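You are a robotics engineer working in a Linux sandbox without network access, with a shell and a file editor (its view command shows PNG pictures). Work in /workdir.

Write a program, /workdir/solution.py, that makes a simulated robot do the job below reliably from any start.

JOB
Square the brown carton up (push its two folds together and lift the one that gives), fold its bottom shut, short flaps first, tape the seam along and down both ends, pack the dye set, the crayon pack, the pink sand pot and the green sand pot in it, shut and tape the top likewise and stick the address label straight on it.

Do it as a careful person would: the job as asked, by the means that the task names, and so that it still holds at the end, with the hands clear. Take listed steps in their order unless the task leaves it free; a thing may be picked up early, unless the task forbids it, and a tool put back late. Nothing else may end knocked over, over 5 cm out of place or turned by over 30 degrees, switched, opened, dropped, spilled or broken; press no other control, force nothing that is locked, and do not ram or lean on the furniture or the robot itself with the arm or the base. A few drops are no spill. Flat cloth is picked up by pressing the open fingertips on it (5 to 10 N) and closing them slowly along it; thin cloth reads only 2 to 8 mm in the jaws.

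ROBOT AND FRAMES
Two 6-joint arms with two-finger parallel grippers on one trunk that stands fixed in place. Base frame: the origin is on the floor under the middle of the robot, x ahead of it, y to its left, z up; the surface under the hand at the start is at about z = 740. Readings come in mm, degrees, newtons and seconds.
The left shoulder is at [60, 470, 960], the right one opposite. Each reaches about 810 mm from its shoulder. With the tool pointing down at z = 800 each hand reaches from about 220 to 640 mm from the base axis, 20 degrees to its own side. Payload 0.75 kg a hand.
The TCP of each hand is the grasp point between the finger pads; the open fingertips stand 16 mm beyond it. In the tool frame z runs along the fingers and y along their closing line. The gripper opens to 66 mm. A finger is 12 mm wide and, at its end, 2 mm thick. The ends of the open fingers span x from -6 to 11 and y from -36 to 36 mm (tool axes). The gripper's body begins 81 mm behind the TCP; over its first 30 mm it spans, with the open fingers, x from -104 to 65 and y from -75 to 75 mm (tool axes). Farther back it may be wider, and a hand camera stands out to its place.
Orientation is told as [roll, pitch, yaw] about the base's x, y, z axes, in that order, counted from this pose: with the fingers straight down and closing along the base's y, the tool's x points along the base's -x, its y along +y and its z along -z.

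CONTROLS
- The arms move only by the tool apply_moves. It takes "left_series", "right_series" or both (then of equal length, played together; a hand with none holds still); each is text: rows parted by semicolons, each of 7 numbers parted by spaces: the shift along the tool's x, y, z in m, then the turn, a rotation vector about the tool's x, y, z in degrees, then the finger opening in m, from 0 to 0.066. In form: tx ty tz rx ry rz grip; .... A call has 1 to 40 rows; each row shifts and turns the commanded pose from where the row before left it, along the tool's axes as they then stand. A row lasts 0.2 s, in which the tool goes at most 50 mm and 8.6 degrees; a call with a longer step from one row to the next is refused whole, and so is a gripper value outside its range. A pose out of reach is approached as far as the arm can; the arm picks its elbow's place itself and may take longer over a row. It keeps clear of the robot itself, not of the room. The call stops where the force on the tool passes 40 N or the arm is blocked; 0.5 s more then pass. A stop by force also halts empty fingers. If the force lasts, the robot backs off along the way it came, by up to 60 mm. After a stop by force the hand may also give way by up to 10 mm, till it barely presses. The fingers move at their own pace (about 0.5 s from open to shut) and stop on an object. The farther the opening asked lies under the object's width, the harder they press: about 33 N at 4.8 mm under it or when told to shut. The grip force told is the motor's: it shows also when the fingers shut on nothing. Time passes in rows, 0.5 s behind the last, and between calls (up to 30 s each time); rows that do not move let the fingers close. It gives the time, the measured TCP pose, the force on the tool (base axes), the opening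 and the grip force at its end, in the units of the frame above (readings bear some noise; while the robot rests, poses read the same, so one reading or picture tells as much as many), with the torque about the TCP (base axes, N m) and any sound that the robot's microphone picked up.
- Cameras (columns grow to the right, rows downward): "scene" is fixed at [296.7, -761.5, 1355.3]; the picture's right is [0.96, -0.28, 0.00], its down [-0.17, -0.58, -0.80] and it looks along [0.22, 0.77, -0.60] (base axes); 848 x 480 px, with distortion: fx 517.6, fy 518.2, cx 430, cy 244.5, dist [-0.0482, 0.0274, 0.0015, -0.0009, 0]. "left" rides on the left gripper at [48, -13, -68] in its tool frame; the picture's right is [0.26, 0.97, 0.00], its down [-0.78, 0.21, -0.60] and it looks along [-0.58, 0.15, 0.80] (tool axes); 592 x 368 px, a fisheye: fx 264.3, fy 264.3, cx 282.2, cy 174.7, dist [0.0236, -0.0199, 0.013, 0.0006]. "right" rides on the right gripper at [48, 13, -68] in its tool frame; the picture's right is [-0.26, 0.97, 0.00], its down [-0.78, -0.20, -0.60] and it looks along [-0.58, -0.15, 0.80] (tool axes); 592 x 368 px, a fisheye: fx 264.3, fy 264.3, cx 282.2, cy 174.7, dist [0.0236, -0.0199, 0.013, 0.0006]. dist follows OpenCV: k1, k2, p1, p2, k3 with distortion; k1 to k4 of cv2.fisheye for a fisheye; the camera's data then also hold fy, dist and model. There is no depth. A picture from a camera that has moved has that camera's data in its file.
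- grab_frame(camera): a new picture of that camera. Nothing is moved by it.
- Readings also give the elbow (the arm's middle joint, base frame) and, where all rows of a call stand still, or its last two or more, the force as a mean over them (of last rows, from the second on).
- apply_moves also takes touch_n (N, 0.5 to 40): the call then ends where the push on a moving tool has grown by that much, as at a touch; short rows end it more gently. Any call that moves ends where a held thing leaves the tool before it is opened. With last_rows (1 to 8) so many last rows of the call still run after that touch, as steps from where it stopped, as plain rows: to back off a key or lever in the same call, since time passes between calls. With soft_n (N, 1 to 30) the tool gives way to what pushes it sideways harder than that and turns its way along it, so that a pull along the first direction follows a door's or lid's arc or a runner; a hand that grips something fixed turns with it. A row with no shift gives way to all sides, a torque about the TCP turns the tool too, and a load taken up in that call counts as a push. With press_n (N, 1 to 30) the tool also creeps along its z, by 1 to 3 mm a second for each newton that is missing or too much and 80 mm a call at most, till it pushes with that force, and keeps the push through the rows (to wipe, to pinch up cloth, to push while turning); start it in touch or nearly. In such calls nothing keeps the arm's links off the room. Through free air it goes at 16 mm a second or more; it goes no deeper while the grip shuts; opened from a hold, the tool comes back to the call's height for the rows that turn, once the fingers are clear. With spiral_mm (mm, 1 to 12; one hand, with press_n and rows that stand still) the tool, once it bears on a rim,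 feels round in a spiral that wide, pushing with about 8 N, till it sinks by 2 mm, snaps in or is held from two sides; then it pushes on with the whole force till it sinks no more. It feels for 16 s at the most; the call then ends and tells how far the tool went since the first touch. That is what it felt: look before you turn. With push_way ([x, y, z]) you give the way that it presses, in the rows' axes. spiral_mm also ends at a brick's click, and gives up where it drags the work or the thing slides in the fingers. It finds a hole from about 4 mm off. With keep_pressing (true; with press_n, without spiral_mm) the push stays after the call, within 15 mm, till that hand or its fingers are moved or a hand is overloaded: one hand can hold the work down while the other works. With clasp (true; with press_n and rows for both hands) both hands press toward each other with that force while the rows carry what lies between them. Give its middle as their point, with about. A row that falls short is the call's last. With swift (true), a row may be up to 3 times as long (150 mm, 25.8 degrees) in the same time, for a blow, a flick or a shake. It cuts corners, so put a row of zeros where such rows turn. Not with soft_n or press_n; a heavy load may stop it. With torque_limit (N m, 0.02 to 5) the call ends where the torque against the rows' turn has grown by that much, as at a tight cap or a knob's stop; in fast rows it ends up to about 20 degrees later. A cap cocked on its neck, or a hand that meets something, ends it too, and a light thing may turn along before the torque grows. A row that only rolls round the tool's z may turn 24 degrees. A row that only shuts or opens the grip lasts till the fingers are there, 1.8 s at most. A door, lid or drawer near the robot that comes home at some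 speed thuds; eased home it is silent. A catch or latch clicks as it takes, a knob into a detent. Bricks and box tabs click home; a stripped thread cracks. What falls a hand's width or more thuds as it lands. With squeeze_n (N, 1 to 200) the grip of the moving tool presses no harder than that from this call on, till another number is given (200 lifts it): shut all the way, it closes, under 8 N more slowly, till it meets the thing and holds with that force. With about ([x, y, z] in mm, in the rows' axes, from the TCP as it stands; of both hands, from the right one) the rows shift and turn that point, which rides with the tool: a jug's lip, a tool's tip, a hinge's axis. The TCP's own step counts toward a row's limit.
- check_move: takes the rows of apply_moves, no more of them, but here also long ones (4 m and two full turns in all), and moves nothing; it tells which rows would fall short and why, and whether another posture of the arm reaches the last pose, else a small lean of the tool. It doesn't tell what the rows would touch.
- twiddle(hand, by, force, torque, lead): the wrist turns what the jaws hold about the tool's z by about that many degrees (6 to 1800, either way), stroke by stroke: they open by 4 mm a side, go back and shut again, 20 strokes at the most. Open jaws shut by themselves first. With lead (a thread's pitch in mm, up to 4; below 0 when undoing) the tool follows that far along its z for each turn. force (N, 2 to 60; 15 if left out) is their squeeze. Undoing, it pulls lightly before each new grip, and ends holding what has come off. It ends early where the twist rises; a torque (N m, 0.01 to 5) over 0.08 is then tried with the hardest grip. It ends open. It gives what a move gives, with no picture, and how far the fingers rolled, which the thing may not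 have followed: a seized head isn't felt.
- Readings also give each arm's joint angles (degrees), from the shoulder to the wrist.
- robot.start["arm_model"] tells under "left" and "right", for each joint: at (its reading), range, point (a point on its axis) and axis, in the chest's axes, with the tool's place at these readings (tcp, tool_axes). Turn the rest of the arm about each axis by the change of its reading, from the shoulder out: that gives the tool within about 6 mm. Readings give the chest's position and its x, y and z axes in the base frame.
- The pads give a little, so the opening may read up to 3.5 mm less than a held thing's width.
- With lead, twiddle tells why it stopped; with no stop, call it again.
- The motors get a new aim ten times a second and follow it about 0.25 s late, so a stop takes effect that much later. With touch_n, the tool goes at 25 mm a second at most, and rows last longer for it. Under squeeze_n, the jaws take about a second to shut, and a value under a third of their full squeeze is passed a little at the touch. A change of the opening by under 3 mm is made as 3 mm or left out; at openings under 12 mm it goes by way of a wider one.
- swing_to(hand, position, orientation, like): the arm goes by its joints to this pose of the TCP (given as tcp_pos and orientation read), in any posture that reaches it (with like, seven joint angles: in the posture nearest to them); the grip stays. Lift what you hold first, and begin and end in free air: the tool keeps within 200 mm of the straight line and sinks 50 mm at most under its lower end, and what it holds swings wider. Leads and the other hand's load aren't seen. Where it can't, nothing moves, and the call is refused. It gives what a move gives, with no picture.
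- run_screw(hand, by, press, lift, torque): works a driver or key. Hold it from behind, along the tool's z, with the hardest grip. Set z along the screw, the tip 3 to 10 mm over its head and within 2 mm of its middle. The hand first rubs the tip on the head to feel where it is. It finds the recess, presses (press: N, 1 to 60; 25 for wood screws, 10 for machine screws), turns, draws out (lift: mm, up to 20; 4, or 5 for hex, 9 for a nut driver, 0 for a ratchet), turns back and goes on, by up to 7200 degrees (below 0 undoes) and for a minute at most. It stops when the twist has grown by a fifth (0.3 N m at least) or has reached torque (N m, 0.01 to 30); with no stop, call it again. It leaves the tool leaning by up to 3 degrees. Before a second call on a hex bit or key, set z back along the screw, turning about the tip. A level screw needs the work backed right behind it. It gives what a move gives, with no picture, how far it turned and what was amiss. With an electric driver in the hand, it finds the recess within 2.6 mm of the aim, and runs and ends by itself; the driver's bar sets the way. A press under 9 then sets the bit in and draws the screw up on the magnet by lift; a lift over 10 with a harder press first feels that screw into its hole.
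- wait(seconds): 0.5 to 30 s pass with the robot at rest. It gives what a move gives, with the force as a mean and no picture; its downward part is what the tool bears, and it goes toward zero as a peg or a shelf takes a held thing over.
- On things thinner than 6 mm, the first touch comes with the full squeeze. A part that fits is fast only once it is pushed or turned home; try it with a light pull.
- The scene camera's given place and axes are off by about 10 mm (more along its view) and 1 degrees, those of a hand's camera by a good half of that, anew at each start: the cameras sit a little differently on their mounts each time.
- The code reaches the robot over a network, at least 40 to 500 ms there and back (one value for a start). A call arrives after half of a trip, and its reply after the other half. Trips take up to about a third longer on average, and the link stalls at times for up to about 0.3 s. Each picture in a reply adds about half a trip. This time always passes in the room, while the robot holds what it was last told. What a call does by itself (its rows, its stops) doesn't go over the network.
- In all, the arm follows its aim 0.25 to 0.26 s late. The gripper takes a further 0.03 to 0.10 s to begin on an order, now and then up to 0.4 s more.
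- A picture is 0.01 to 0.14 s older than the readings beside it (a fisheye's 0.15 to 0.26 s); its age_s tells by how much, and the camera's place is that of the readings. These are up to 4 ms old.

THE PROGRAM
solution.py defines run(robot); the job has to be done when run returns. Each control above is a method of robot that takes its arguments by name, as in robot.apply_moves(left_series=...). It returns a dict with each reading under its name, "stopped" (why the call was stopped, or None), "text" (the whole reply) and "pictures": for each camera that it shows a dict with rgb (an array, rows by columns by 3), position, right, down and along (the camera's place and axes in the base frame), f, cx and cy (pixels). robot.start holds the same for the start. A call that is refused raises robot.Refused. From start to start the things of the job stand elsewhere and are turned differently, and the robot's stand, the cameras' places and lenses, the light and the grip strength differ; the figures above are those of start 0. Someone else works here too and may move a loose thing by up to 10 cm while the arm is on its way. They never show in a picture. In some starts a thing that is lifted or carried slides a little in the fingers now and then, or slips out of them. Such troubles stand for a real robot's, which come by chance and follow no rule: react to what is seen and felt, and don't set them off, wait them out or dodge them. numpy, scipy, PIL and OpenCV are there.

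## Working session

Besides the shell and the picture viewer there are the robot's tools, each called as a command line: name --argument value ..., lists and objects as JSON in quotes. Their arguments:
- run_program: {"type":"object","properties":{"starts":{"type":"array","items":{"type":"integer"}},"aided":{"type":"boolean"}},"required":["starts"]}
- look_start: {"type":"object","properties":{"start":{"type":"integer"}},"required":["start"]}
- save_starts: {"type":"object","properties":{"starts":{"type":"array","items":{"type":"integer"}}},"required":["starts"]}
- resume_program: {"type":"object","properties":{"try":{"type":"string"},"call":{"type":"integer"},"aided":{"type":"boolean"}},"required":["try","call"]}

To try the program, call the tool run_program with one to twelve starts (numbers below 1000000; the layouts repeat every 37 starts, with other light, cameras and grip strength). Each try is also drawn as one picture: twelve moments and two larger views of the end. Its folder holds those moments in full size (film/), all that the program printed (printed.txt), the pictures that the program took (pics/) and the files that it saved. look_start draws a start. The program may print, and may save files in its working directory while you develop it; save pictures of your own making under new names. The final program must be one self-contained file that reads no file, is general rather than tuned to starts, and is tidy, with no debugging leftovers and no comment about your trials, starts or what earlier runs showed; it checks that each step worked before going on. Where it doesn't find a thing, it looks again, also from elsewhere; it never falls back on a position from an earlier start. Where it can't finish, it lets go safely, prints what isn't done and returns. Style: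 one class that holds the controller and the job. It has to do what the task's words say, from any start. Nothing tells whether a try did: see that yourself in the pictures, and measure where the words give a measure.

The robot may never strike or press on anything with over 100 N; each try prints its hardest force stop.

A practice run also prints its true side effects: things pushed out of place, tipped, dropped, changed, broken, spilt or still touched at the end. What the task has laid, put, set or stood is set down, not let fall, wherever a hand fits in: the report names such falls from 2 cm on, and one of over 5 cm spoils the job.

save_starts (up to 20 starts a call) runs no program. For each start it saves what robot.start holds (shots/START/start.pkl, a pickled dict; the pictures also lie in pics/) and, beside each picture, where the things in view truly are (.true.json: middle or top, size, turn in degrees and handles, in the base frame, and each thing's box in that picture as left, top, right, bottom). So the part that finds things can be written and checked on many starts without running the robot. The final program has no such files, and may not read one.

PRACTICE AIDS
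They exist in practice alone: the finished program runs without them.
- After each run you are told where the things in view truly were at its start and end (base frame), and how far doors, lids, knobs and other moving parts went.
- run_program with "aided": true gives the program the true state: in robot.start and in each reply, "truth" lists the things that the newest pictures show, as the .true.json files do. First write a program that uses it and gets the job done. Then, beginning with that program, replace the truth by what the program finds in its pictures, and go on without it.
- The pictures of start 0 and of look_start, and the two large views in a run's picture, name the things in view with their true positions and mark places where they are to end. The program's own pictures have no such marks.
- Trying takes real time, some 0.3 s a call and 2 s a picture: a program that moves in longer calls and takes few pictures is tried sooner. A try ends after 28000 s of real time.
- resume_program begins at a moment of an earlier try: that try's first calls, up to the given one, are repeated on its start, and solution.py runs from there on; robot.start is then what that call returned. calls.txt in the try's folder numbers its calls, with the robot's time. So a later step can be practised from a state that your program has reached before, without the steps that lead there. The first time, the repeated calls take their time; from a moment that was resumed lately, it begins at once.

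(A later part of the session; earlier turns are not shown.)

```bash
cd /workdir && cat src/g_carton.py src/h_tape.py
```

```text
    # ------------------------------------------------------------------ the carton

    def set_carton(self, middle, yaw):
        self.middle, self.yaw = vec(*middle[:2], 0), yaw
        self.a, self.f = heading(yaw), heading(yaw + 90)

    def spot(self, u, v, z):
        return self.middle + u * self.a + v * self.f + z * Z

    def drag(self, flat, place):
        """Slides the flat carton toward a place under the fingertips, those of both hands if they reach it."""
        def on(hand, t, lift, push=0):
            swing, k = by * (t - .5), 1 if hand == "right" else -1
            p = flat["p"] + t * (place["p"] - flat["p"]) + k * spread * heading(swing - 90) + (10 + lift) * Z
            return goal(p, lean(heading(swing + 55 * k), 20), 66, -push * Z)

        hands, by = HANDS, np.clip(place["yaw"] - flat["yaw"], -45, 45)
        spread = 97 / max(abs(cos(flat["yaw"] + by / 2)), .65)
        if not all(self.reaches("left", g["p"], g["R"]) for g in (on("left", t, 0) for t in (0, .5, 1))):
            hands, spread = HANDS[1:], 0
        self.fly(*[on(h, 0, 60) if h in hands else self.rest(h) for h in HANDS], over=900)
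        self.move(**{h: [on(h, 0, 12), on(h, 0, 0, 3), on(h, 0, 0, 7)] for h in hands}, step=8, hold=1)
        self.move(**{h: [on(h, t, 0, 7) for t in (.25, .5, .75, 1)] for h in hands}, step=10, spin=3, hold=2)
        self.move(**{h: [on(h, 1, 15), on(h, 1, 80)] for h in hands}, step=15)
        self.set_carton(place["p"] - 75 * heading(flat["yaw"] + by), flat["yaw"] + by)

    def square_up(self):
        """Pushes the folds together, lifts the right one and holds the walls up till their creases have set, unless it slips."""
        a, near, far = self.a, self.spot(-110, 0, TABLE), self.spot(260, 0, TABLE)
        self.fly(goal(near - 10 * a + 55 * Z, lean(a, 30), 66), goal(far + 12 * a + 55 * Z, lean(-a, 42), 66), over=880)
        self.move(goal(near - 8 * a + 16 * Z), goal(far + 10 * a + 18 * Z), step=12)
        self.settle(*HANDS, tolerance=2.5)
        self.move(goal(near - 7 * a + Z), goal(far + 9 * a + 2 * Z), step=4)
        near[2], far[2] = self.pose("left")[0][2], self.pose("right")[0][2]
        self.check(max(near[2], far[2]) < TABLE + 9, "the fingers aren't on the table beside the folds")
        self.state["right"]["way"] = np.zeros(6)
        self.move([goal(near - 4 * a, push=-10 * Z), goal(push=8 * a - 10 * Z), goal(push=14 * a - 10 * Z)],
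                  [goal(far, push=-2 * Z), goal(push=-10 * a - 2 * Z), goal(push=-20 * a - 2 * Z)], step=4)

        def fold(angle, **more):
            return goal(far + 150 * ((cos(angle) - 1) * a + sin(angle) * Z) - 3 * a - 7 * Z, **more)

        self.go("right", fold(12, push=-20 * a), step=4)
        if self.lack("right") < 22:
            self.move([goal(push=12 * a - 10 * Z), goal(push=8 * a - 8 * Z)], [fold(20, push=-13 * a), fold(30, push=-8 * a)], step=8)
            self.move(goal(push=6 * a - 3 * Z), [fold(40, push=-6 * a - 2 * Z), fold(50, push=-5 * a - 2 * Z)], step=10)
            self.go("left", goal(near + 2 * a + 11 * Z, lean(a, 52), push=4 * a), spin=4)
            self.move(goal(near - 6 * a + 11 * Z), [fold(t) for t in np.linspace(58, 95, 5)], step=12)
            self.call("wait", seconds=10)
            self.go("right", *[fold(t, push=O) for t in np.linspace(87, 30, 6)], goal(fold(30)["p"] + 30 * a), step=15)
        self.move([goal(near - 20 * a + 40 * Z, push=O), goal(near - 50 * a + 200 * Z, lean(a, 30))],
                  [goal(push=O), goal(fold(30)["p"] + 50 * a + 150 * Z)])

    def stand_up(self, slant, middle, yaw):
        """Takes the open carton by its back bottom flap and stands it, bottom up, with its back wall where that will stay."""
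        a, f, height = self.a, self.f, 5 + 150 * sin(slant)
        edge = self.spot(150 * cos(slant) - 50, -124, TABLE + height)

        def pitched(deg, swing=0):
            return turn(swing * Z) @ frame(cos(deg) * f - sin(deg) * Z, a) @ turn(-26 * Y)

        first = next((deg for deg in (35, 42) if self.reaches("right", edge, pitched(deg))), 49)
        self.fly(right=goal(edge + 7 * f + 80 * Z, pitched(first), 66), over=edge[2] + 110)
        self.go("right", goal(edge + 7 * f + 14 * Z), goal(edge + 28 * f), step=14)
        start = edge + 34 * f + (first - 9) * Z
        self.go("right", goal(start, grip=0), step=8, hold=2)
        self.check(1 < self.opening("right") < 8, "the flap of the open carton isn't in the fingers")
        swing = yaw - self.yaw
        self.set_carton(middle, yaw)
        end, path = self.spot(-50, WIDE - 2, 0), []
        for t in np.linspace(.13, 1, 6):
            tip = 90 * t ** .7
            p = start + (end - start) * t
            p[2] = TABLE + 222 * sin(tip) + (start[2] - TABLE) * cos(tip) + 4
            path.append(goal(p, pitched(first + (90 - first) * t, swing * t)))
        self.go("right", *path, goal(end + 972 * Z), step=15, spin=4, hold=2)
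        self.go("right", goal(grip=40), hold=1)
        self.go("right", goal(self.spot(10, WIDE - 2, 1018), lean(-self.a, 38)))

    def pinch(self, hand, u, v, rim, tilt, grip=50):
        """Holds a standing long flap, leaning to the hand's own side."""
        p = self.spot(u, v * (WIDE - 2), rim + 45)
        for R in (lean(self.a if hand == "left" else -self.a, tilt + more) for more in (0, 5, 10, 15)):
            above = p - 60 * R[:, 2] / -R[2, 2]
            if self.reaches(hand, p, R) and self.reaches(hand, above, R):
                break
        self.fly(**{hand: goal(above, R, grip)}, over=rim + 105)
        self.go(hand, goal(p), step=20)
        self.go(hand, goal(grip=0), hold=1)
        self.check(1 < self.opening(hand) < 8, "a long flap isn't in the fingers")

    def unpinch(self, hand):
        self.go(hand, goal(grip=40, push=O), hold=1)
        ahead = self.state[hand]["R"][:, 2]
        self.go(hand, goal(self.want(hand) + 55 * ahead / ahead[2]))

    def carry(self, middle, yaw):
        """Slides the carton, which the right hand holds by a flap, to another place."""
        swing = turn((yaw - self.yaw) * Z)
        self.go("right", goal(middle + swing @ (self.want("right") - self.middle), swing @ self.state["right"]["R"]), step=10, spin=3)
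        self.set_carton(middle, yaw)

    def on_flap(self, end, rim, angle, along=44, off=5, push=0, v=30):
        """A waypoint off the outside of the short flap at the left (-1) or right end, folded by an angle."""
        outside = cos(angle) * end * self.a + sin(angle) * Z
        p = self.spot(end * (110 - along * sin(angle)), v, rim - 7 + along * cos(angle))
        return goal(p + off * outside, push=-push * outside)

    def strain(self):
        """By how much the hands lack their places relative to each other."""
        return size(self.pose("left")[0] - self.want("left") - self.pose("right")[0] + self.want("right"))

    def lock_square(self, shift):
        """Carries the slanting walls against two fingers, which square them, and folds the first flap between the long ones."""
        def on(*numbers):
            return self.on_flap(-1, rim, *numbers, v=17)

        rim, a, angles = RIM["bottom"], heading(SEAM), (0, 20, 40, 60, 80, 102)
        self.pinch("right", 20, 1, rim, 30, 32)
        self.carry(self.station + shift * a, SEAM)
        self.set_carton(self.station, SEAM)
        self.fly(goal(on(0, 105, 36)["p"], lean(a, 50), 36), over=rim + 105)
        self.go("left", on(0, 60, 30), step=20)
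        self.move(on(0, 60, 10, 2), goal(self.want("right") - shift * a, push=-3 * a), step=8)
        for push in (4, 6, 8):
            self.move([on(t, 60 - t / 9, 3, push * (1 - t / 200)) for t in angles], [goal(push=-push * cos(t / 1.5) * a) for t in angles], step=7)
            self.call("wait", seconds=4)
            folded = self.strain() < 14
            self.move([on(55, 54, 12), on(10, 110) if folded else on(0, 62, 15)], goal(push=O), step=20)
            if folded:
                return
        raise RuntimeError("the walls don't come square")

    def fold_short(self, hand, rim):
        """Folds the short flap on the hand's side well past level and holds it there till its crease has set."""
        end = -1 if hand == "left" else 1
        R = lean(self.f, 10)
        self.fly(**{hand: goal(self.on_flap(end, rim, 0, 105, 36)["p"], R, 0)}, over=rim + 105)
        self.go(hand, self.on_flap(end, rim, 0, 58, 36), step=20)
        self.go(hand, *[self.on_flap(end, rim, t, max(44, 58 - t / 7), push=t / 30) for t in (0, 25, 55, 85, 115, 140, 158)], step=8)
        self.call("wait", seconds=9)
        self.check(self.lack(hand) < 24, "a short flap doesn't fold")
        self.go(hand, self.on_flap(end, rim, 130), self.on_flap(end, rim, 100), self.on_flap(end, rim, 60, 50, 15),
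                self.on_flap(end, rim, 20, 110), step=20)

    def fold_long(self, rim):
        """Folds both long flaps, each against the other hand's hold, and leaves the left hand pressing across the seam."""
        a, f = self.a, self.f
        sweep = ((0, 54, 3), (22, 50, 5), (38, 36, 3), (45, 18, 1), (46, 3, 0))
        self.pinch("right", -15, -1, rim, 38)
        self.go("right", goal(push=2 * f - 6 * Z))
        back = self.spot(-80, 77, rim - 2)
        self.fly(goal(back + 35 * f + 105 * Z, lean(a, 48), 0), over=rim + 105)
        self.go("left", goal(back + 32 * f + 55 * Z), step=20)
        self.go("left", *[goal(back - d * f + z * Z, push=-n * f - (5 - n) * Z) for d, z, n in sweep], step=8)
        self.wait_for(lambda: self.lack("left") < 20, 9)
        self.check(self.lack("left") < 20, "the back flap doesn't fold")
        self.go("left", goal(back - 40 * f + 2 * Z, lean(a, 24)), goal(push=-18 * Z))
        self.unpinch("right")
        front = self.spot(-15, -77, rim - 2)
        self.go("right", goal(front - 35 * f + 98 * Z, grip=0), goal(front - 30 * f + 55 * Z), step=20)
        self.move([goal(push=-18 * Z - .6 * n * f) for _, _, n in sweep],
                  [goal(front + d * f + z * Z, push=n * f - (5 - n) * Z) for d, z, n in sweep], step=8)
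        self.go("right", goal(push=-10 * Z))
        self.call("wait", seconds=6)
        self.check(self.lack("right") < 20, "the front flap doesn't fold")
        self.go("right", goal(self.want("right") + 60 * Z, push=O), goal(self.spot(60, -150, rim + 150)))
        self.go("left", goal(self.want("left") + 65 * Z, push=O), step=15)

    def hold_shut(self, rim):
        """Presses both long flaps down with the left hand's open fingers, one on each side of the seam."""
        p = self.spot(-80, 0, rim)
        self.fly(goal(p + 68 * Z, lean(self.a, 24), 66), over=rim + 60)
        self.settle("left")
        self.go("left", goal(p + 2 * Z, push=-8 * Z), goal(push=-16 * Z), step=10)
        self.check(abs(self.pose("left")[0][2] - rim) < 12, "the long flaps aren't down")

    def fold_shorts(self, rim):
        self.pinch("left", -70, 1, rim, 45)
        if self.opening("right") < 8:
            self.unpinch("right")
        self.fold_short("right", rim)
        self.pinch("right", 62, 1, rim, 38)
        self.unpinch("left")
        self.fold_short("left", rim)
        self.unpinch("right")

    def shut(self, side):
        """Folds one side of the carton shut, short flaps first."""
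        form = ("standing", 88) if side == "bottom" else ("open", 0)
        self.persist(lambda: self.fold_shorts(RIM[side]), 3, lambda: self.find_carton(*form))
        self.persist(lambda: self.fold_long(RIM[side]), 3, lambda: self.find_carton(*form))

    # ------------------------------------------------------------------ the tape

    def over_gun(self, gun, lift=140, back=75, tilt=5, grip=66):
        along = heading(gun["yaw"])
        return goal(gun["p"] - (42 + back) * along - 17 * np.cross(Z, along) + (8 + lift) * Z, lean(along, tilt), grip)

    def find_gun(self):
        self.check(any(self.hover("right", "tape gun", self.over_gun, 900) for _ in range(4)), "the tape gun doesn't keep its place")
        return self.things["tape gun"]

    def take_gun(self):
        """Takes the tape gun by its handle, so that the butt rests against the hand."""
        gun = self.find_gun()
        self.go("right", self.over_gun(gun, 70, 0, 28, 46), self.over_gun(gun, 0, 0, 28, 46), step=18)
        self.ease_off("right")
        self.go("right", goal(grip=0), hold=1)
        self.check_gun()
        self.lever["right"], self.gun_home = GUN_AXES @ ROLLER, self.gun_home or gun
        self.fly(right=goal(self.want("right") + 170 * Z, self.state["right"]["R"], push=3 * Z), step=15)
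        self.check_gun()

    def check_gun(self):
        self.check(18 < self.opening("right") < 24.5, "the tape gun doesn't sit in the fingers")

    def sight_gun(self):
        """Measures with the left hand's camera where the roller sits in the right hand's grip."""
        self.check_gun()
        p, R = self.pose("right")
        (u, w), share = self.fit([self.look("left")], "tape", lambda u, w: [
            p + (part + (u, ROLLER[1], w)) @ (R @ GUN_AXES).T for part in TAPE], ROLLER[::2], (2, 2))
        self.lever["right"] = GUN_AXES @ vec(u, ROLLER[1], w)
        self.check(share > .55 and abs(u - ROLLER[0]) < 16 and abs(w - ROLLER[2]) < 25, "the tape gun has slid in the fingers")

    def put_gun(self):
        """Lays the tape gun where it belongs, drawing it backward so that it comes to lie flat even if it droops."""
        G = turn(self.gun_home["yaw"] * Z)
        R, back = G @ GUN_AXES.T, -G[:, 0]
        p = self.gun_home["p"] + G @ vec(134 - (GUN_AXES.T @ self.lever["right"])[0], -17, 11)
        self.fly(right=goal(p + 190 * Z - 40 * back, R, push=3 * Z), over=self.want("right")[2] + 1 if self.unsure else None, step=25, spin=5)
        self.go("right", goal(p + 40 * Z - 8 * back), step=20)
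        self.set_down("right", p)
        self.things["tape gun"] = self.gun_home

    def leave_gun(self):
        """Puts the tape gun down if the hand still has it, and takes the hand up."""
        for _ in range(2):
            if self.holds("right") and self.attempt(self.put_gun):
                break
        self.go("right", goal(grip=46, push=O), hold=1)
        self.lever["right"] = O
        self.fly(right=self.raised("right", self.state["right"], 960))

    def restore_gun(self):
        """Sees to it that the tape gun lies as it lay."""
        for _ in range(4):
            gun = self.find_gun()
            if size(gun["p"] - self.gun_home["p"]) < 25 and abs(wrap(gun["yaw"] - self.gun_home["yaw"])) < 15:
                return
            self.persist(self.take_gun, 3)
            self.leave_gun()
        raise RuntimeError("the tape gun isn't back in its place")

    def gun_at(self, u, z, pitch, push=O, v=0):
        """A waypoint with the roller's axis over the seam's line and the gun pitched down from a."""
        along, side = cos(pitch) * self.a - sin(pitch) * Z, np.cross(self.a, Z)
        R = np.column_stack([along, np.cross(side, along), side]) @ GUN_AXES.T
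        return goal(self.spot(u, v, z) - R @ self.lever["right"], R, push=push + 2 * Z)

    def dab(self, u, z, pitch, way):
        """Presses the roller on harder and harder till the tape is heard to take. Gives how far in it was aimed."""
        self.heard = ""
        for depth in range(0, 25, 3):
            self.go("right", self.gun_at(u + depth * way @ self.a, z + depth * way[2], pitch, min(depth, 4) * way), step=4)
            if "rip" in self.heard:
                break
        self.check("rip" in self.heard, "the tape doesn't take")
        return depth

    def top_pitch(self, u, rim):
        """The gun's pitch on the top: clear of the left hand, but with the wrist well bent."""
        for pitch in range(104 if u > 50 else 116, 90, -2):
            q = self.solve("right", *map(self.gun_at(u, rim + 12, pitch).get, "pR"), bend=1)
            if q is not None and q[4] > 24 and -110 < q[3] < 0:
                break
        return pitch

    def tape_half(self, rim):
        """Tapes the right end wall and the seam from there past its middle, while the left hand holds the carton."""
        at, pitch = self.gun_at, self.top_pitch(103, rim)
        self.fly(right=at(150, rim + 25, pitch), step=25, spin=5, hold=2)
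        self.sight_gun()
        self.fly(right=at(205, rim + 45, 152), bend=-1, step=25, spin=5)
        self.check_gun()
        self.move(goal(push=3 * self.a - 16 * Z), [at(165, rim - 26, 158), at(138, rim - 30, 158)], step=14)
        self.check_gun()
        self.settle("right")
        self.dab(128, rim - 30, 158, -self.a)
        self.move(goal(push=-16 * Z), [at(150, rim - 25, 158), at(152, rim + 30, 150)], step=12)
        self.fly(right=at(130, rim + 42, pitch), spin=5)
        self.check_gun()
        self.go("right", at(103, rim + 36, pitch), at(103, rim + 22, pitch), step=8)
        self.settle("right")
        height = rim + 14 - self.dab(103, rim + 14, pitch, -Z)
        for u in (72, 42, 12, -18):
            self.heard, pitch = "", self.top_pitch(u, rim)
            self.go("right", at(u, height, pitch, -4 * Z, 3), step=6)
            for _ in range(3):
                if "rip" not in self.heard:
                    height -= 2
                    self.go("right", *[at(u + back, height, pitch, -4 * Z, 3) for back in (35, 0)], step=6)
            self.check("rip" in self.heard, "the tape doesn't run")
        self.heard = ""
        self.go("right", at(-16, rim + 45, pitch), step=10)
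        self.fly(right=at(-6, rim + 52, 154), bend=-1, spin=5)
        self.fly(right=at(205, rim + 70, 154), bend=-1, spin=5, hold=2)
        self.check("snap" in self.heard, "the tape isn't cut")

    def spin_carton(self, rim, by):
        """Turns the carton clockwise (or a little back), in strokes with two opposite corners between the open fingers, and onto its station."""
        def both(yaw, side, off, z, push=0, shift=O):
            corner = LONG * heading(yaw) + side * WIDE * heading(yaw + 90)
            out = heading(yaw + side * 45)
            return [goal(self.middle + shift + k * (corner + (off - 25) * out) + z * Z, turn(18 * out) @ lean(-k * out, 13), 66, -push * k * out)
                    for k in (-1, 1)]

        end, path = self.yaw - by, []
        while not path or self.yaw > end + .5:
            top, side = max((wrap(self.yaw + 35 * k + 120, 180) - 120, k) for k in (-1, 1))
            first, shift = top - 35 * side, self.station - self.middle
            last = first - min(self.yaw - end, top + 141)
            if not path:
                self.fly(*both(first, side, 25, rim + 35), over=rim + 35)
            path = [both(yaw - 35 * side, side, 30, rim + 35) for yaw in (-100, -70, -45) if path and yaw < top]
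            path += [both(first, side, 20, rim + 25), both(first, side, 18, rim - 28), both(first, side, 0, rim - 28, 4)]
            path += [both(first + t * (last - first), side, 0, rim - 28, 4, min(2 * t, 1) * shift) for t in np.arange(1, 7) / 6]
            path += [both(last, side, 18, rim - 28, 0, shift), both(last, side, 22, rim + 30, 0, shift)]
            self.move(*zip(*path), step=14, spin=4)
            self.set_carton(self.station, self.yaw + last - first)
        self.set_carton(self.middle, wrap(self.yaw + 90, 180) - 90)

    def lay_strip(self, side):
        """Sets the carton right on its station, holds it shut and tapes its right half."""
        rim = RIM[side]
        self.find_carton(side, 15)
        if abs(self.yaw - SEAM) > 7 or size(self.middle - self.station) > 20:
            self.spin_carton(rim, self.yaw - SEAM)
            self.find_carton(side, 15)
        self.hold_shut(rim)
        self.take_gun()
        self.tape_half(rim)
        self.leave_gun()
        self.go("left", goal(self.want("left") + 60 * Z, push=O), step=15)

    def tape(self, side):
        """Tapes the seam and both ends in two overlapping strips."""
        self.persist(lambda: self.lay_strip(side), 6)
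        self.find_carton(side)
        self.spin_carton(RIM[side], self.yaw - SEAM + 180)
        self.persist(lambda: self.lay_strip(side), 6)
```

```bash
cd /workdir && cat src/i_pack.py src/j_job.py
```

```text
    # ------------------------------------------------------------------ the goods

    def turn_over(self, middle):
        """Clasps the carton by its end walls, rolls it over in the air and sets it on its taped bottom at middle."""
        start, end = 850, RIM["bottom"] + TABLE - 850

        def both(off, z, tilt, roll, push=0):
            ways = self.a, -self.a
            return [goal(self.middle - (LONG + off) * w + z * Z,
                         turn(tilt * np.cross(Z, w)) @ turn(roll * self.a) @ frame(w, Z), 66, push * w) for w in ways]

        self.fly(*both(45, 900, 35, 0), over=960)
        self.move(*both(15, start, 12, 0), step=15)
        self.settle(*HANDS, tolerance=2.5)
        self.move(*zip(both(2, start, 12, 0, 2), both(2, start, 12, 0, 9)), step=5, hold=1)
        self.move(*zip(both(2, start + 30, 8, 0, 9), both(2, 925, 0, 0, 9)), step=10, spin=3)
        self.check(max(map(self.lack, HANDS)) < 20, "the carton isn't between the hands")
        self.move(*zip(*[both(2, 925, 0, roll, 9) for roll in range(30, 181, 30)]), spin=5)
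        self.set_carton(middle, self.yaw)
        self.move(*zip(both(2, 925, 0, 180, 9), both(2, end + 50, 4, 180, 9), both(2, end + 12, 10, 180, 9)), step=12, spin=3)
        self.move(*zip(both(2, end - 1, 12, 180, 9), both(2, end - 1, 12, 180, 3), both(18, end + 3, 15, 180)), step=5)
        self.move(*zip(both(25, end + 50, 24, 180), both(60, 930, 40, 180)))

    def others(self, *names):
        return [thing for name, thing in self.things.items() if name not in names]

    def outline(self, u, height, margin):
        """The block that the carton takes up, shifted along its seam."""
        return block(self.spot(u, 0, TABLE), self.yaw, (2 * (LONG + margin), 2 * (WIDE + margin), height - TABLE))

    def grip_on(self, name, thing, grip, lift=0):
        """A waypoint with the open fingers round a thing's upper sides.

        The grip tells which way the hand leans from the thing's own, by how much, how far ahead of its middle, and how much aside.
        """
        angle, tilt, shift, roll = grip
        way, height = heading(thing["yaw"] + angle), max(thing["dims"][2] - (19 if "pot" in name else 17), 8.5)
        return goal(thing["p"] + shift * way + (height + lift) * Z, turn(roll * way) @ lean(way, tilt), 66)

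    def best_grip(self, name, thing, obstacles, *choices):
        """The ease, the hand and the grip of the best way to take a thing, among the given tilts, shifts and rolls."""
        return max((self.ease(hand, obstacles, self.grip_on(name, thing, grip), self.grip_on(name, thing, grip, 65))
                    - (abs(grip[1] - 20) + 2 * abs(grip[2]) * (len(choices[1]) > 1) + 8 * abs(grip[3])) / 20 - 3 * (hand == "right"), hand, grip)
                   for hand, grip in product(HANDS, product(range(0, 360, 20 if "pot" in name else 180), *choices)))

    def packing_grip(self, name, thing):
        gone = list(STOWED)[:list(STOWED).index(name) + 1]
        return self.best_grip(name, thing, self.others(*gone) + [self.open_carton], STOWED[name][4:5], STOWED[name][5:], (0,))

    def parking_grip(self, name):
        more = [(0,), (0,)] if "pot" in name else [(-36, -20, 0, 20, 36), (-14, 0, 14)]
        return self.best_grip(name, self.things[name], self.others(name), (8, 18, 28, 40), *more)

    def holds(self, hand):
        return self.opening(hand) > 15 and self.state[hand]["grip"] == 0

    def bring(self, hand, end, over):
        """Carries what a hand holds to a waypoint at which it stands."""
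        self.check(self.holds(hand), "the thing isn't in the fingers")
        self.fly(**{hand: self.raised(hand, goal(end["p"], end["R"]), over)}, over=over, step=25)
        self.go(hand, goal(end["p"] + 30 * Z), step=20)
        self.check(self.holds(hand), "the thing isn't in the fingers")
        self.set_down(hand, end["p"])

    def transfer(self, name, hand, grip, end):
        """Takes a thing up and lets go of it at the waypoint end. Tells whether it got there; if not, finds it anew."""
        def pose(thing, lift=65):
            return self.grip_on(name, {**thing, "yaw": yaw + ("pot" not in name) * wrap(thing["yaw"] - yaw, 180)}, grip, lift)

        def carry():
            self.go(hand, pose(found, 40), pose(found, 0), step=10)
            self.check(self.lack(hand) < 10, f"the fingers don't get round the {name}")
            self.ease_off(hand)
            self.go(hand, goal(grip=0), hold=1)
            self.go(hand, goal(pose(found, 60)["p"]), step=12)
            self.bring(hand, end, over)

        yaw, over = self.things[name]["yaw"], 943 if "carton" in self.things else 865
        found = self.hover(hand, name, pose, 950)
        if not found:
            return False
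        there = self.attempt(carry)
        if not there and self.holds(hand):
            self.attempt(lambda: self.bring(hand, pose(found, 0), over))
        elif "carton" in self.things:
            there = gap(vec(self.want(hand) * (1, 1, 0) + TABLE * Z), [self.things["carton"]]) < -20 or there
        self.go(hand, goal(grip=62), hold=1)
        self.go(hand, self.raised(hand, self.state[hand], over), step=20)
        if not there:
            self.search(hand, name)
        return there

    def park(self, name, zones):
        """Moves a thing to a free place outside the zones, from which it can be packed. The right hand only passes it on to the left."""
        ease, hand, grip = self.parking_grip(name)
        self.check(ease > -20, f"no hand gets at the {name}")
        others, found, best = self.others(name), [], (-np.inf, 0, None)
        for x, y, swing in product(np.arange(max(self.edges[0] + 45, 255), 690, 20), np.arange(self.edges[1] - 42, -20, -20), (0, -40, 40)):
            place = block(vec(x, y, TABLE), bearing(vec(x, y, 0) - MIRROR[hand] * SHOULDER) + swing - grip[0], GOODS[name])
            points = corners(place, 3)
            room = min(gap(points, others) - 18, gap(points, zones if hand == "left" else zones[:1]) - 8,
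                       self.edges[1] - points[:, 1].max(), points[:, 0].min() - self.edges[0])
            far = size((place["p"] - MIRROR["left"] * SHOULDER)[:2]) - (330 if "pot" in name else 460)
            if room > 0:
                found.append((min(room, 14) - abs(far) / 20 - abs(swing) / 20, len(found), place))
        for _, i, place in sorted(found)[::-1]:
            ease = self.ease(hand, others, self.grip_on(name, place, grip), self.grip_on(name, place, grip, 65))
            best = max(best, (min(ease, self.packing_grip(name, place)[0]) if ease > 0 else ease, i, place))
            if best[0] > 8:
                break
        self.check(best[0] > 0, f"there is no room for the {name}")
        if self.transfer(name, hand, grip, self.grip_on(name, best[2], grip)):
            self.things[name] = best[2]

    def stowed(self, name):
        """The waypoint at which a thing is let go in the carton, clear of the short flaps' sweep."""
        u, v, base, way, tilt, shift = STOWED[name]
        place = block(self.spot(u, v, TABLE + base), self.yaw, GOODS[name])
        return {**self.grip_on(name, place, (90 * way, tilt, shift, 0)), "R": turn(-u / 4 * self.f) @ lean(way * self.f, tilt)}

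    def pack(self, name):
        """Puts a thing in its place in the carton, by way of a handier place if it needs one."""
        for _ in range(8):
            ease, hand, grip = self.packing_grip(name, self.things[name])
            if ease < -3:
                self.park(name, [self.open_carton])
            elif self.transfer(name, hand, grip, self.stowed(name)):
                del self.things[name]
                return
        raise RuntimeError(f"the {name} isn't in the carton")

    def shove(self, distance):
        """Pushes the packed carton along its seam with the left hand's open fingers."""
        p = self.spot(-LONG - 5, 0, 800)
        self.fly(goal(p - 25 * self.a + 125 * Z, lean(self.a, 28), 66), over=930)
        self.go("left", goal(p - 20 * self.a), step=20)
        self.go("left", goal(p), goal(p + distance * self.a, push=2 * self.a), step=8)
        self.go("left", goal(p + (distance - 25) * self.a, push=O), goal(p + (distance - 30) * self.a + 130 * Z), step=20)
        self.set_carton(self.middle + distance * self.a, self.yaw)

    # ------------------------------------------------------------------ the label

    def edgewise(self, p, way, dip, side, slew, grip):
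        """A waypoint with one finger over the other, on a plane that dips toward way, and slewed in that plane."""
        return goal(p, frame(cos(dip) * way - sin(dip) * Z, side * np.cross(Z, way)) @ turn(slew * Y), grip)

    def peel(self, label, dip, *hold):
        """The waypoints by which a finger scoops up the label's overhanging end till the other meets it, and peels it off."""
        way = heading(label["yaw"] + 90)
        crease = label["p"] + 75 * Z - 19 * way
        ahead, up = cos(dip) * way - sin(dip) * Z, sin(dip) * way + cos(dip) * Z
        scoop = [(crease - 38 * (cos(t * dip) * way - sin(t * dip) * Z) + 21 * ahead + 17 * (1 - t) * up, 34 * (1 - t)) for t in (0, .5, 1)]
        first, last = scoop[0][0] - 3 * Z, scoop[2][0]
        path = [(first - 25 * way + 70 * Z, 34), (first - 25 * way, 34), (first, 34), *scoop[1:],
                (last - 20 * way + 20 * Z, 0), (last - 40 * way + 110 * Z, 0)]
        return [self.edgewise(p, way, dip, *hold, grip) for p, grip in path]

    def on_label(self, hand, back, up, hold=None, grip=0):
        """A waypoint over the label's place, back from the end that the hand lays first: its own, or that of the other hand."""
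        way = self.a if hand == "left" else -self.a
        p = self.spot(0, -33, RIM["top"] + up) + (57 - back) * way
        return self.edgewise(p, way, 55, *hold, grip) if hold else goal(p, lean(-way, 42), 44)

    def label_ease(self, hand, dip, *hold):
        path, carton = self.peel(self.things["label"], dip, *hold), self.outline(0, RIM["top"] + 3, 8)
        return min(self.ease(hand, self.others("label") + [carton], *path[:3], path[-1]) + dip / 10,
                   self.ease(hand, self.others(), *[self.on_label(hand, *at, hold) for at in ((38, 110), (84, 15), (170, 80))]) + 2,
                   self.ease(OTHER[hand], [], *[self.on_label(hand, *at) for at in ((19, 0), (104, 60))]) + 6) - abs(hold[1]) / 8

    def take_label(self):
        """Peels the label off its feeder, after pushing the carton out of the way if need be. Gives the hand and how it holds."""
        middle, found = self.middle, []
        for distance in (0, 40, 80, 120):
            self.set_carton(middle + distance * self.a, self.yaw)
            found += [(self.label_ease(*how) - distance / 20, distance, *how)
                      for how in product(HANDS, (55, 48, 40, 32), (1, -1), (-45, -30, -15, 0, 15, 30, 45))]
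        self.set_carton(middle, self.yaw)
        ease, distance, hand, dip, *hold = max(found)
        self.check(ease > -30, "no hand gets at the label")
        if distance:
            self.shove(distance)
            self.find_carton("top")
        self.check(any(self.hover(hand, "label", lambda label: self.peel(label, dip, *hold)[0], 960) for _ in range(2)),
                   "the label isn't on its feeder")
        path = self.peel(self.things["label"], dip, *hold)
        self.go(hand, path[1], step=15)
        self.settle(hand)
        self.go(hand, path[2], step=5)
        self.go(hand, *path[3:5], step=3, hold=3)
        self.go(hand, *path[5:], step=8)
        return hand, hold

    def stick_label(self):
        """Lays the label along the front top flap, far end first; the other hand holds it down and presses it on."""
        def lay(back, up, grip=0):
            return self.on_label(hand, back, up, hold, grip)

        def press(back):
            self.go(other, goal(self.want(other) + 12 * Z, push=O), self.on_label(hand, back, 12), step=12)
            self.go(other, {**self.on_label(hand, back, 1), "push": -4 * Z}, goal(push=-9 * Z), step=4, hold=1)

        hand, hold = self.take_label()
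        other = OTHER[hand]
        self.fly(**{hand: lay(38, 110), other: self.on_label(hand, -90, 80)}, over=RIM["top"] + 125)
        self.settle(hand)
        self.go(hand, lay(38, 80), lay(58, 52), lay(76, 30), lay(84, 15), step=6)
        self.go(other, self.on_label(hand, 10, 15), step=15)
        self.settle(other)
        press(19)
        press(50)
        self.go(hand, lay(86, 15, 12), hold=2)
        self.go(hand, lay(102, 9, 12), lay(135, 12, 12), lay(170, 80, 12), step=5)
        for back in (70, 86, 104):
            press(back)
        self.go(other, goal(self.want(other) + 60 * Z, push=O), step=15)

    def label(self):
        """Sticks the label on and looks whether it sits straight; tries anew if it has stayed on its feeder."""
        def shape(u, v, yaw):
            return [self.spot(u, v, RIM["top"]) + box(-57, 57, -38, 38, 0, 1) @ turn((self.yaw + yaw) * Z).T]

        for _ in range(3):
            self.find_carton("top")
            if not self.attempt(self.stick_label):
                self.let_go()
            views = self.look_at(self.spot(0, 0, RIM["top"] - 40))
            (_, _, yaw), share = self.fit(views, "white", shape, (0, -33, 0), (2, 2, 1))
            if share > .2:
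                return self.check(abs(yaw) < 12, "the label isn't straight")
            self.check(self.locate(views, "label", 25), "the label is neither on the carton nor on its feeder")
        raise RuntimeError("the label doesn't come off its feeder")

    # ------------------------------------------------------------------ the job

    def check(self, good, trouble):
        if not good:
            raise RuntimeError(trouble)

    def attempt(self, action):
        """Tells whether an action worked, and keeps its trouble if not."""
        try:
            action()
        except RuntimeError as trouble:
            self.trouble = str(trouble)
            print(f"That didn't work: {trouble}")
            return False
        return True

    def persist(self, action, tries, look_again=None):
        """Tries an action till it works; after each failure the hands let go."""
        for left in reversed(range(tries)):
            if self.attempt(action):
                return
            self.check(left, self.trouble)
            self.let_go()
            if look_again:
                look_again()

    def let_go(self):
        """Puts the tape gun down, opens the fingers where they hold something and lifts both hands clear."""
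        if self.lever["right"].any():
            self.leave_gun()
        self.move(*[goal(grip=min(self.opening(h) + 25, 66), push=O) for h in HANDS], hold=2)
        self.fly(*[self.raised(h, self.state[h], self.want(h)[2] + 40) for h in HANDS], bend=0, step=15)
        self.fly(*map(self.rest, HANDS), over=1020)

    def take_stock(self):
        """Calibrates the arms and finds everything on the table."""
        views = self.survey()
        self.calibrate(views)
        self.balance(views)
        self.edges = self.table_edges(views)
        for name in LOOKS:
            if not self.locate(views, name):
                self.search("right" if name in ("tape gun", "flat carton") else "left", name)
        label, self.flat = self.things["label"], self.things.pop("flat carton")
        self.things["feeder"] = block(label["p"] + 26 * heading(label["yaw"] + 90), label["yaw"], (120, 118, 74))

    def fixtures(self):
        return [self.things[name] for name in ("label", "feeder", "tape gun")]

    def choose_station(self):
        """Where the carton is worked on, and how far left of that it is packed. Gives the zones that this takes."""
        fixed, found = self.fixtures(), []
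        for x, y in product(range(350, 411, 10), range(-50, 21, 10)):
            self.set_carton(vec(x, y), SEAM)
            above = [(vec(*g["p"][:2], 943) - d * self.a, g["R"], d) for g in map(self.stowed, GOODS) for d in range(0, 120, 10)]
            aside = max((d + 10 for p, R, d in above if not self.reaches("left", p, R)), default=0)
            zones = [block(self.spot(0, 0, TABLE), SEAM + k, (280, 116, 99)) for k in (0, 45, 90, 135)]
            zones += [block(self.spot(u, 0, TABLE), SEAM, dims) for u, dims in (
                (30, (400, 170, 99)), (-aside, (240, 170, 99)), (-aside - 180, (140, 60, 99)))]
            room = min(gap(corners(b, 7), zones) for b in fixed)
            cost = abs(x - 378) / 4 + abs(y + 5) / 6 + max(self.edges[0] + 100 - x, 0) / 2 - 2 * min(room, 18)
            found.append((cost, x, y, aside, zones))
        _, x, y, self.aside, zones = min(found)
        self.station = vec(x, y, 0)
        self.set_carton(self.station, SEAM)
        self.open_carton = self.outline(-self.aside, RIM["open"], 14)
        return zones

    def squaring_ease(self, flat):
        """How well the hands can square the carton up where it lies."""
        a, (x, y, _), fixed = heading(flat["yaw"]), flat["p"], self.fixtures()
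        near, far = flat["p"] - 195 * a, flat["p"] + 197 * a
        room = min(gap(corners(b, 7), [flat]) for b in fixed)
        return (min(self.ease("left", fixed, goal(near, lean(a, 30), 66), goal(near + 11 * Z, lean(a, 52), 66)),
                    self.ease("right", fixed, goal(far, lean(-a, 42), 66)), 4 * room - 8, 13)
                - max(abs(flat["yaw"] + 90) - 7, 0) - max(abs(x - 440) - 35, 0) / 4 - max(self.edges[0] + 110 - x, -190 - y, 0) / 4)

    def choose_place(self):
        """Where the carton is squared up."""
        found = [(self.squaring_ease(self.flat), -1, self.flat)]
        for x, y, yaw in product(range(380, 481, 20), range(-240, -39, 20), (-97, -90, -83)):
            place = block(vec(x, y, TABLE), yaw, self.flat["dims"])
            cost = size(place["p"] - self.flat["p"]) / 60 + abs(yaw + 90) / 7 + abs(x - 440) / 40 + 3
            found.append((self.squaring_ease(place) - cost, len(found), place))
        return max(found)[2]

    def make_room(self):
        """Moves the goods out of the way of the carton and the hands."""
        flat = self.flat
        self.place = place = self.choose_place()
        zones = [block(flat["p"] + t * (place["p"] - flat["p"]), flat["yaw"] + t * (place["yaw"] - flat["yaw"]), (380, 250, 99))
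                 for t in np.linspace(0, 1, 5)]
        zones += self.choose_station() + [{**place, "dims": vec(680, 110, 99)}]
        for _ in range(16):
            amiss = [name for name in GOODS if gap(corners(self.things[name], 4), zones[1:]) < 3
                     or self.packing_grip(name, self.things[name])[0] < 0]
            if not amiss:
                return
            order = sorted(amiss, key=lambda name: 6 * ("pot" in name) - self.parking_grip(name)[0])
            self.check(any(self.attempt(lambda: self.park(name, zones)) for name in order), "there is no room to work")
        raise RuntimeError("the goods don't get out of the way")

    def open_up(self):
        """Slides the flat carton to its place, opens it and stands it up."""
        self.set_carton(self.flat["p"] - 75 * heading(self.flat["yaw"]), self.flat["yaw"])
        for _ in range(12):
            self.slant = self.find_carton("lying", self.slant)
            self.flat = {**self.flat, "p": self.spot(75, 0, TABLE), "yaw": self.yaw}
            if self.slant > 20:
                self.stand_up(self.slant, self.station + 120 * heading(SEAM), SEAM)
                return
            if size(self.flat["p"] - self.place["p"]) > 15 or abs(self.yaw - self.place["yaw"]) > 4:
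                self.drag(self.flat, self.place)
            else:
                self.square_up()
                self.slant = 30
        raise RuntimeError("the carton doesn't open")

    def erect(self):
        """Opens the carton and stands it up square, bottom up. If it slips on the way, it may have landed either way."""
        def find_standing():
            self.find_carton("standing", self.slant)

        for _ in range(5):
            if not self.attempt(self.open_up):
                self.let_go()
            if self.attempt(find_standing):
                return self.persist(lambda: self.lock_square(120), 3, find_standing)
        raise RuntimeError("the carton doesn't stand")

    def fill(self):
        """Turns the carton over and packs it."""
        self.find_carton("bottom")
        self.turn_over(self.station - self.aside * heading(SEAM))
        self.find_carton("open")
        self.things["carton"] = self.open_carton = self.outline(0, RIM["open"], 5)
        for name in STOWED:
            self.pack(name)
        del self.things["carton"]
        if self.aside:
            self.shove(self.aside)
        self.find_carton("open")

    def steps(self):
        return [("finding the things", self.take_stock), ("making room", self.make_room), ("squaring the carton up", self.erect),
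                ("folding the bottom", lambda: self.shut("bottom")), ("taping the bottom", lambda: self.tape("bottom")),
                ("packing", self.fill), ("folding the top", lambda: self.shut("top")), ("taping the top", lambda: self.tape("top")),
                ("putting the tape gun back", self.restore_gun), ("sticking the label on", self.label)]

    def work(self):
        """Does the steps in their order, as far as they succeed, and takes the hands away."""
        steps = self.steps()
        while steps and self.attempt(steps[0][1]):
            steps.pop(0)
        print("Not done: " + ", ".join(name for name, _ in steps) if steps else "The carton is packed, taped and labelled.")
        self.attempt(self.let_go)


def run(robot):
    Packer(robot).work()
```

```bash
cd /workdir && cat dev.py sweep.py sm lg2; ls lay
```

```text
"""dev wrapper round job.Packer: logging, truth, states"""
import sys,os,pickle,time,traceback,subprocess
sys.path.insert(0,'/workdir')
from job import *
import job
np.set_printoptions(precision=1,suppress=True,linewidth=200)
DRY=bool(os.environ.get('DRY'))
CAL9={'left':vec(1.11,.45,-.46,-2.86,-1.78,.58,2.4,3.07,-.39,.43,-.1,-.06),'right':vec(.39,.48,-.6,-1.98,-.66,2.39,9.97,1.57,-7.78,.44,-.07,.1)}
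def cloud(h,st):
    p,R,e,w=forward(h,st['q']); P=np.vstack([fingers(st['grip']),BODY])@R.T+p
    return P,np.vstack([np.linspace(p-130*R[:,2],w,4),np.linspace(w,e,10)])
STATES={}; T0=time.time()
def load_state(state):
    if isinstance(state,tuple): return pickle.loads(pickle.load(open(f'/workdir/runs/{state[0]}/states.pkl','rb'))[state[1]])
    return pickle.load(open(f'/workdir/st/{state}.pkl','rb'))
class D(Packer):
    verbose=1
    def __init__(s,robot,state=None):
        if not DRY: sys.stdout=open('log.txt','w',buffering=1)
        s.n=0; s.T={}; s.last=''
        Packer.__init__(s,robot); s.note(robot.start)
        if state: s.__dict__.update(load_state(state)); s.__dict__.pop('verbose',0)
        if isinstance(state,tuple): s.n=state[1]
    def note(s,r):
        for t in r.get('truth',[]):
            n=t['name']
            if n=='sand pot':
                old=[k for k in s.T if k.startswith('sand pot')]; near=sorted((size(vec(*s.T[k]['centre'])-t['centre']),k) for k in old)
                n=near[0][1] if near and (near[0][0]<30 or len(old)>1) else 'sand pot %d'%len(old)
            s.T[n]=t
    def where(s):
        return next((f'{x.name}:{x.lineno}' for x in traceback.extract_stack()[::-1] if x.name not in('where','call','move','go','fly','plan','check','settle','sight_gun','gun_sits','show','raised','wrapper','look')),'')
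    def plan(s,paths,*a,**k):
        S=Packer.plan(s,paths,*a,**k)
        if DRY:
            w=set(); n=len(next(iter(S.values())))
            for i in range(n):
                C={h:cloud(h,S[h][i] if h in S else s.state[h]) for h in HANDS}; d=lambda A,B:np.linalg.norm(A[:,None]-B[None],axis=2).min()
                g=min(d(C['left'][0],C['right'][0])-8,d(C['left'][0],C['right'][1])-40,d(C['left'][1],C['right'][0])-40,d(C['left'][1],C['right'][1])-75)
                if g<15: w.add('HANDS NEAR %d'%(g//10*10))
                for h in S:
                    q=S[h][i]['q']; wr=forward(h,q)[3]
                    if q[2]<BENT-6: w.add(h+' STRETCHED')
                    if spare(q)<2: w.add(h+' LIMIT')
                    if abs(q[4])<10 and not (len(a)>2 and a[2] is not None): w.add(h+' SINGULAR')
                    if gap(C[h][0],[DECK])<15 or (wr[0]<212 and wr[2]<880): w.add(h+' DECK')
                    if C[h][0][20:,2].min()<745: w.add(h+' TABLE')
            if hasattr(s,'W'): s.W|={x+'@'+s.where().split(':')[0] for x in w}
            elif w or os.environ.get('Q'): print('  ',s.where(),n,*sorted(w),*[np.round(S[h][-1]['q']).astype(int) for h in S])
        return S
    def check(s,good,trouble):
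        if not DRY: Packer.check(s,good,trouble)
    def call(s,name,**kw):
        r=Packer.call(s,name,**kw); s.n+=1; s.note(r)
        if DRY: return r
        STATES[s.n]=pickle.dumps({**{k:v for k,v in s.__dict__.items() if k not in('robot','views','reply')},'reply':{k:v for k,v in s.reply.items() if k not in('pictures','truth')}})
        if name in('apply_moves','wait'):
            if s.verbose or r['stopped']:
                print(f"[{s.n}|{s.reply['time_s']:.0f}] {s.where()}",*[s.show(h) for h in HANDS if h+'_series' in kw],(r['stopped'] or '')[:130]+s.roller(),r.get('heard',''),end=''); c=s.cartons(); print('' if c==s.last else ' | '+c); s.last=c
            x={k:r[k] for k in r if not k.startswith(('left','right','chest','stopped in')) and k not in('stopped','text','time_s','truth','pictures','stops so far','heard')}
            if x and name!='wait': print('     ',str(x)[:160])
        return r
    def show(s,h):
        p,R=s.pose(h); i=lambda v:','.join('%.0f'%x for x in v); return f"{h[0]} {i(p)} e {i(p-s.want(h))} g{s.opening(h):.0f} F{size(s.force(h)):.0f}"
    def cartons(s):
        o=[f"{''.join(w[0] for w in k.split()[2:])}{t['now']:.0f}" for k,t in s.T.items() if k.startswith('brown carton ') and 'now' in t and abs(t['now'])>3.5 and k[13:] not in('back wall','right wall')]
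        t=s.T.get('brown carton')
        if not t or 'brown carton back wall' not in s.T: return ''
        return '%.0f,%.0f,%.0f y%.0f t%.0f '%(*(vec(*t['centre'])+s.T['brown carton back wall']['centre'])/2,t['yaw'],t['tilt'])+' '.join(sorted(o))
    def save(s,name):
        if DRY: return
        pickle.dump({k:v for k,v in s.__dict__.items() if k not in('robot','views')},open(f'/workdir/st/{name}.pkl','wb')); print('SAVED',name,'call',s.n,os.getcwd())
    def pic(s,cam): return s.call('grab_frame',camera=cam)['pictures'][cam]
    def take_stock(s):
        if DRY:
            s.things,s.edges=pickle.load(open(f'/workdir/lay/{s.robot.arg}.pkl','rb')); label,s.flat=s.things['label'],s.things.pop('flat carton')
            s.things['feeder']=block(label['p']+26*heading(label['yaw']+90),label['yaw'],(120,118,74)); return
        s.verbose=0; Packer.take_stock(s); s.verbose=1; pickle.dump(({**s.things,'flat carton':s.flat},s.edges),open('lay.pkl','wb')); print('EDGES',s.edges,'ERR',s.error)
    def choose_station(s):
        z=Packer.choose_station(s); s.zones=z; print('STATION',s.station,s.aside); return z
    def choose_place(s):
        p=Packer.choose_place(s); f=s.flat; s.place=dict(p); print('PLACE',vec(*f['p'][:2],f['yaw']),'->',vec(*p['p'][:2],p['yaw'])); return p
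    def park(s,n,z):
        a=s.things[n]['p']; s.zones=z; Packer.park(s,n,z); print('PARKED',n,a[:2],s.things[n]['p'][:2])
    def go_on(s,first=0,last=99):
        for i,(n,f) in enumerate(s.steps()):
            if first<=i<=last:
                if not DRY: print('STEP',i,n,'call',s.n,'wall %.0f cpu %.0f'%(time.time()-T0,time.process_time()))
                f()
        s.let_go()
        if not DRY: print('END call',s.n)
    def tfind(s,name):
        if name=='flat carton':
            t=s.T['brown carton']; return block(vec(*t['centre'][:2],TABLE)+75*heading(t['yaw']),t['yaw'],SIZES[name])
        t=s.T[{'tape gun':'red tape gun','pink sand pot':'sand pot 0','green sand pot':'sand pot 1','label':'address label'}.get(name,name)]
        b=block(vec(*t['centre'][:2],TABLE),t['yaw'],SIZES[name])
        return b
    def find_carton(s,form,angle=0):
        if DRY:
            rg=np.random.default_rng(s.n+int(os.environ.get('SEED',0))*1000); J=float(os.environ.get('JIT',0))
            jit=J*rg.uniform(-1,1,4)*{'lying':(5,5,2,2),'standing':(22,22,14,4),'bottom':(12,12,8,0),'top':(12,12,8,0),'open':(12,12,5,0)}[form]
            s.fit=lambda v,c,sh,g,st:(vec(*g)+(jit if len(g)==4 else 0),1); s.look=lambda h:None
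            return Packer.find_carton(s,form,angle)
        g=(*s.middle[:2],s.yaw); a=Packer.find_carton(s,form,angle); t=s.T['brown carton']; b=vec(*s.T['brown carton back wall']['centre']); yaw=s.yaw+wrap(t['yaw']-s.yaw,180)
        c=vec(*t['centre']) if form=='lying' else b-76.75*heading(yaw+90) if form=='standing' else (b+t['centre'])/2
        s.gauge=(s.middle-c)*(1,1,0); print('   CARTON',form,'guess',vec(*g),'seen',vec(*s.middle[:2],s.yaw,a),'err',vec(*(s.middle-c)[:2],s.yaw-yaw),'share %.2f'%s.share,s.cartons()); return a
    def fit(s,*a):
        r=Packer.fit(s,*a); s.share=r[1]
        if a[1]=='white' and not a[3][0]: print('   LABEL ON',r)
        return r
    def locate(s,views,name,*a):
        if DRY: return s.things[name]
        b=Packer.locate(s,views,name,*a)
        if b is None: print('   NOT SEEN',name,'%.2f'%s.share); return b
        try: t=min((s.tfind(n) for n in ([name] if 'pot' not in name else list(GOODS)[:2])),key=lambda t:size(t['p']-b['p'])); e=vec(*(b['p']-t['p'])[:2],0 if 'pot' in name else wrap(b['yaw']-t['yaw'],180))
        except KeyError: e=None
        print('   SEEN',name,vec(*b['p'][:2],b['yaw']),'err',e,'%.2f'%s.share); return b
    def look(s,h):
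        if DRY: return None
        v=Packer.look(s,h)
        if s.verbose: pickle.dump((v,s.T,{k:x for k,x in s.__dict__.items() if k in('error','things','state','middle','yaw','lever','grey')},s.where(),s.pose('right')),open(f"{s.n:03d}_{h}.pkl",'wb'))
        return v
    def sight_gun(s):
        if DRY: return
        try: Packer.sight_gun(s)
        finally: print('   LEVER',GUN_AXES.T@s.lever['right'],'%.2f'%s.share,s.roller())
    def holds(s,h): return s.state[h]['grip']==0 if DRY else Packer.holds(s,h)
    def attempt(s,f):
        try: f()
        except RuntimeError as t:
            if DRY and 'room for' not in str(t) and 'no hand' not in str(t): raise
            s.trouble=str(t); print('TROUBLE',s.n,str(t)[:100],[f"{x.name}:{x.lineno}" for x in traceback.extract_tb(t.__traceback__) if x.name not in('attempt','<lambda>','move','go','fly','check','halt','persist')][-2:])
            if not DRY: s.pic('scene')
            return False
        return True
    def roller(s):
        if DRY or 'red tape gun' not in s.T or not s.lever['right'].any(): return ''
        G,R=s.gunpose(GUN_AXES); r=G+R@vec(141,-50,0); p,T=s.pose('right'); t=s.T['brown carton']; a=heading(s.yaw+wrap(t['yaw']-s.yaw,180))
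        d=r-(vec(*t['centre'])+s.T['brown carton back wall']['centre'])/2-49.75*Z
        return ' roller %.0f,%.0f,%.0f RO %.0f,%.0f,%.0f'%(d@a,d@np.cross(Z,a),d[2],*GUN_AXES.T@T.T@(r-p))
    def gunpose(s,Rtg):
        from scipy.optimize import least_squares
        t=s.T['red tape gun']; G=vec(*t['centre']); hd=vec(*t['handles'][0])-G; R0=s.pose('right')[1]@Rtg
        def f(x):
            R=turn(x)@R0; return np.r_[R@vec(-93.4,-17,0)-hd,np.degrees(np.arccos(np.clip(R[2,2],-1,1)))-t['tilt'],np.hypot(*R[:2,0])*wrap(bearing(R[:,0])-t['yaw'])]
        return G,turn(least_squares(f,np.zeros(3)+.01).x)@R0
def guard(f,robot):
    if DRY: return f(robot)
    try: f(robot)
    except Exception as e:
        print('FAIL',repr(e),[f"{x.name}:{x.lineno}" for x in traceback.extract_tb(e.__traceback__)][1:6]); robot.grab_frame(camera='scene')
    pickle.dump(STATES,open('states.pkl','wb'))
import sys,os; sys.path.insert(0,'/workdir')
from dry import *
from dev import *
from multiprocessing import Pool
import io,contextlib
def fresh():
    s=D(Mock('9')); s.W=set(); s.things={'tape gun':block(vec(440,-560,TABLE),10,SIZES['tape gun'])}; s.gun_home=s.things['tape gun']; return s
def tr(s,f):
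    e=io.StringIO()
    try:
        with contextlib.redirect_stderr(e): f()
    except RuntimeError as x:
        import traceback; s.W.add('FAIL@'+[x.name for x in traceback.extract_tb(x.__traceback__) if x.name not in('move','go','fly','plan','arc','line','route','<dictcomp>')][-1]+str(x)[3:9])
    if e.getvalue(): s.W.add('AIM')
def station(a):
    x,y,yaw=a; W=set()
    for side in('bottom','top'):
        for st in ('shut','tape'):
            s=fresh(); s.set_carton(vec(x,y),yaw); s.station=s.middle
            tr(s,lambda:getattr(s,st)(side)); W|={side[0]+':'+w for w in s.W}
    s=fresh(); s.set_carton(vec(x,y),yaw); tr(s,lambda:s.turn_over(s.middle)); W|=s.W
    return a,W
def flat(a):
    x,y,yaw=a; s=fresh(); s.set_carton(vec(x,y,0)-75*heading(yaw),yaw); tr(s,s.square_up); tr(s,lambda:s.find_carton('lying',45))
    tr(s,lambda:s.stand_up(45,vec(378,-5,0)+120*heading(-82),-82)); tr(s,lambda:s.find_carton('standing',45)); tr(s,lambda:s.lock_square(120))
    return a,s.W
if __name__=='__main__':
    R=Pool(2).map(eval(sys.argv[2]),eval(sys.argv[1])); common=set.intersection(*[w for _,w in R]); print('ALL',sorted(common))
    for a,W in R: print(a,'; '.join(sorted(W-common)).replace('HANDS NEAR','HN').replace('left','l').replace('right','r').replace('STRETCHED','STR').replace('find_carton','fc').replace('tape_half','th').replace('spin_carton','spin'))
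#!/bin/bash
# sm RUN [n]: summary lines + last n lines per start
for d in $(ls -d /workdir/runs/$1_start* | sort -V); do echo "== $(basename $d)"; grep -E "${3:-CARTON|PLACE|STATION|NOT SEEN}" $d/log.txt | cut -c1-170; tail -${2:-3} $d/log.txt | cut -c1-230; done
#!/bin/bash
# lg2 RUN_startN first last [width]
awk -v a=$2 -v b=$3 '{ if (match($0,/^\[[0-9]+/)) {n=substr($0,2,RLENGTH-1)+0}; if (n>=a && n<=b) print }' /workdir/runs/$1/log.txt | cut -c1-${4:-150}
0.pkl
1.pkl
10.pkl
11.pkl
12.pkl
13.pkl
14.pkl
15.pkl
16.pkl
17.pkl
18.pkl
19.pkl
2.pkl
20.pkl
21.pkl
22.pkl
23.pkl
24.pkl
25.pkl
26.pkl
27.pkl
28.pkl
29.pkl
3.pkl
30.pkl
31.pkl
32.pkl
33.pkl
34.pkl
35.pkl
36.pkl
4.pkl
5.pkl
6.pkl
7.pkl
8.pkl
9.pkl
```

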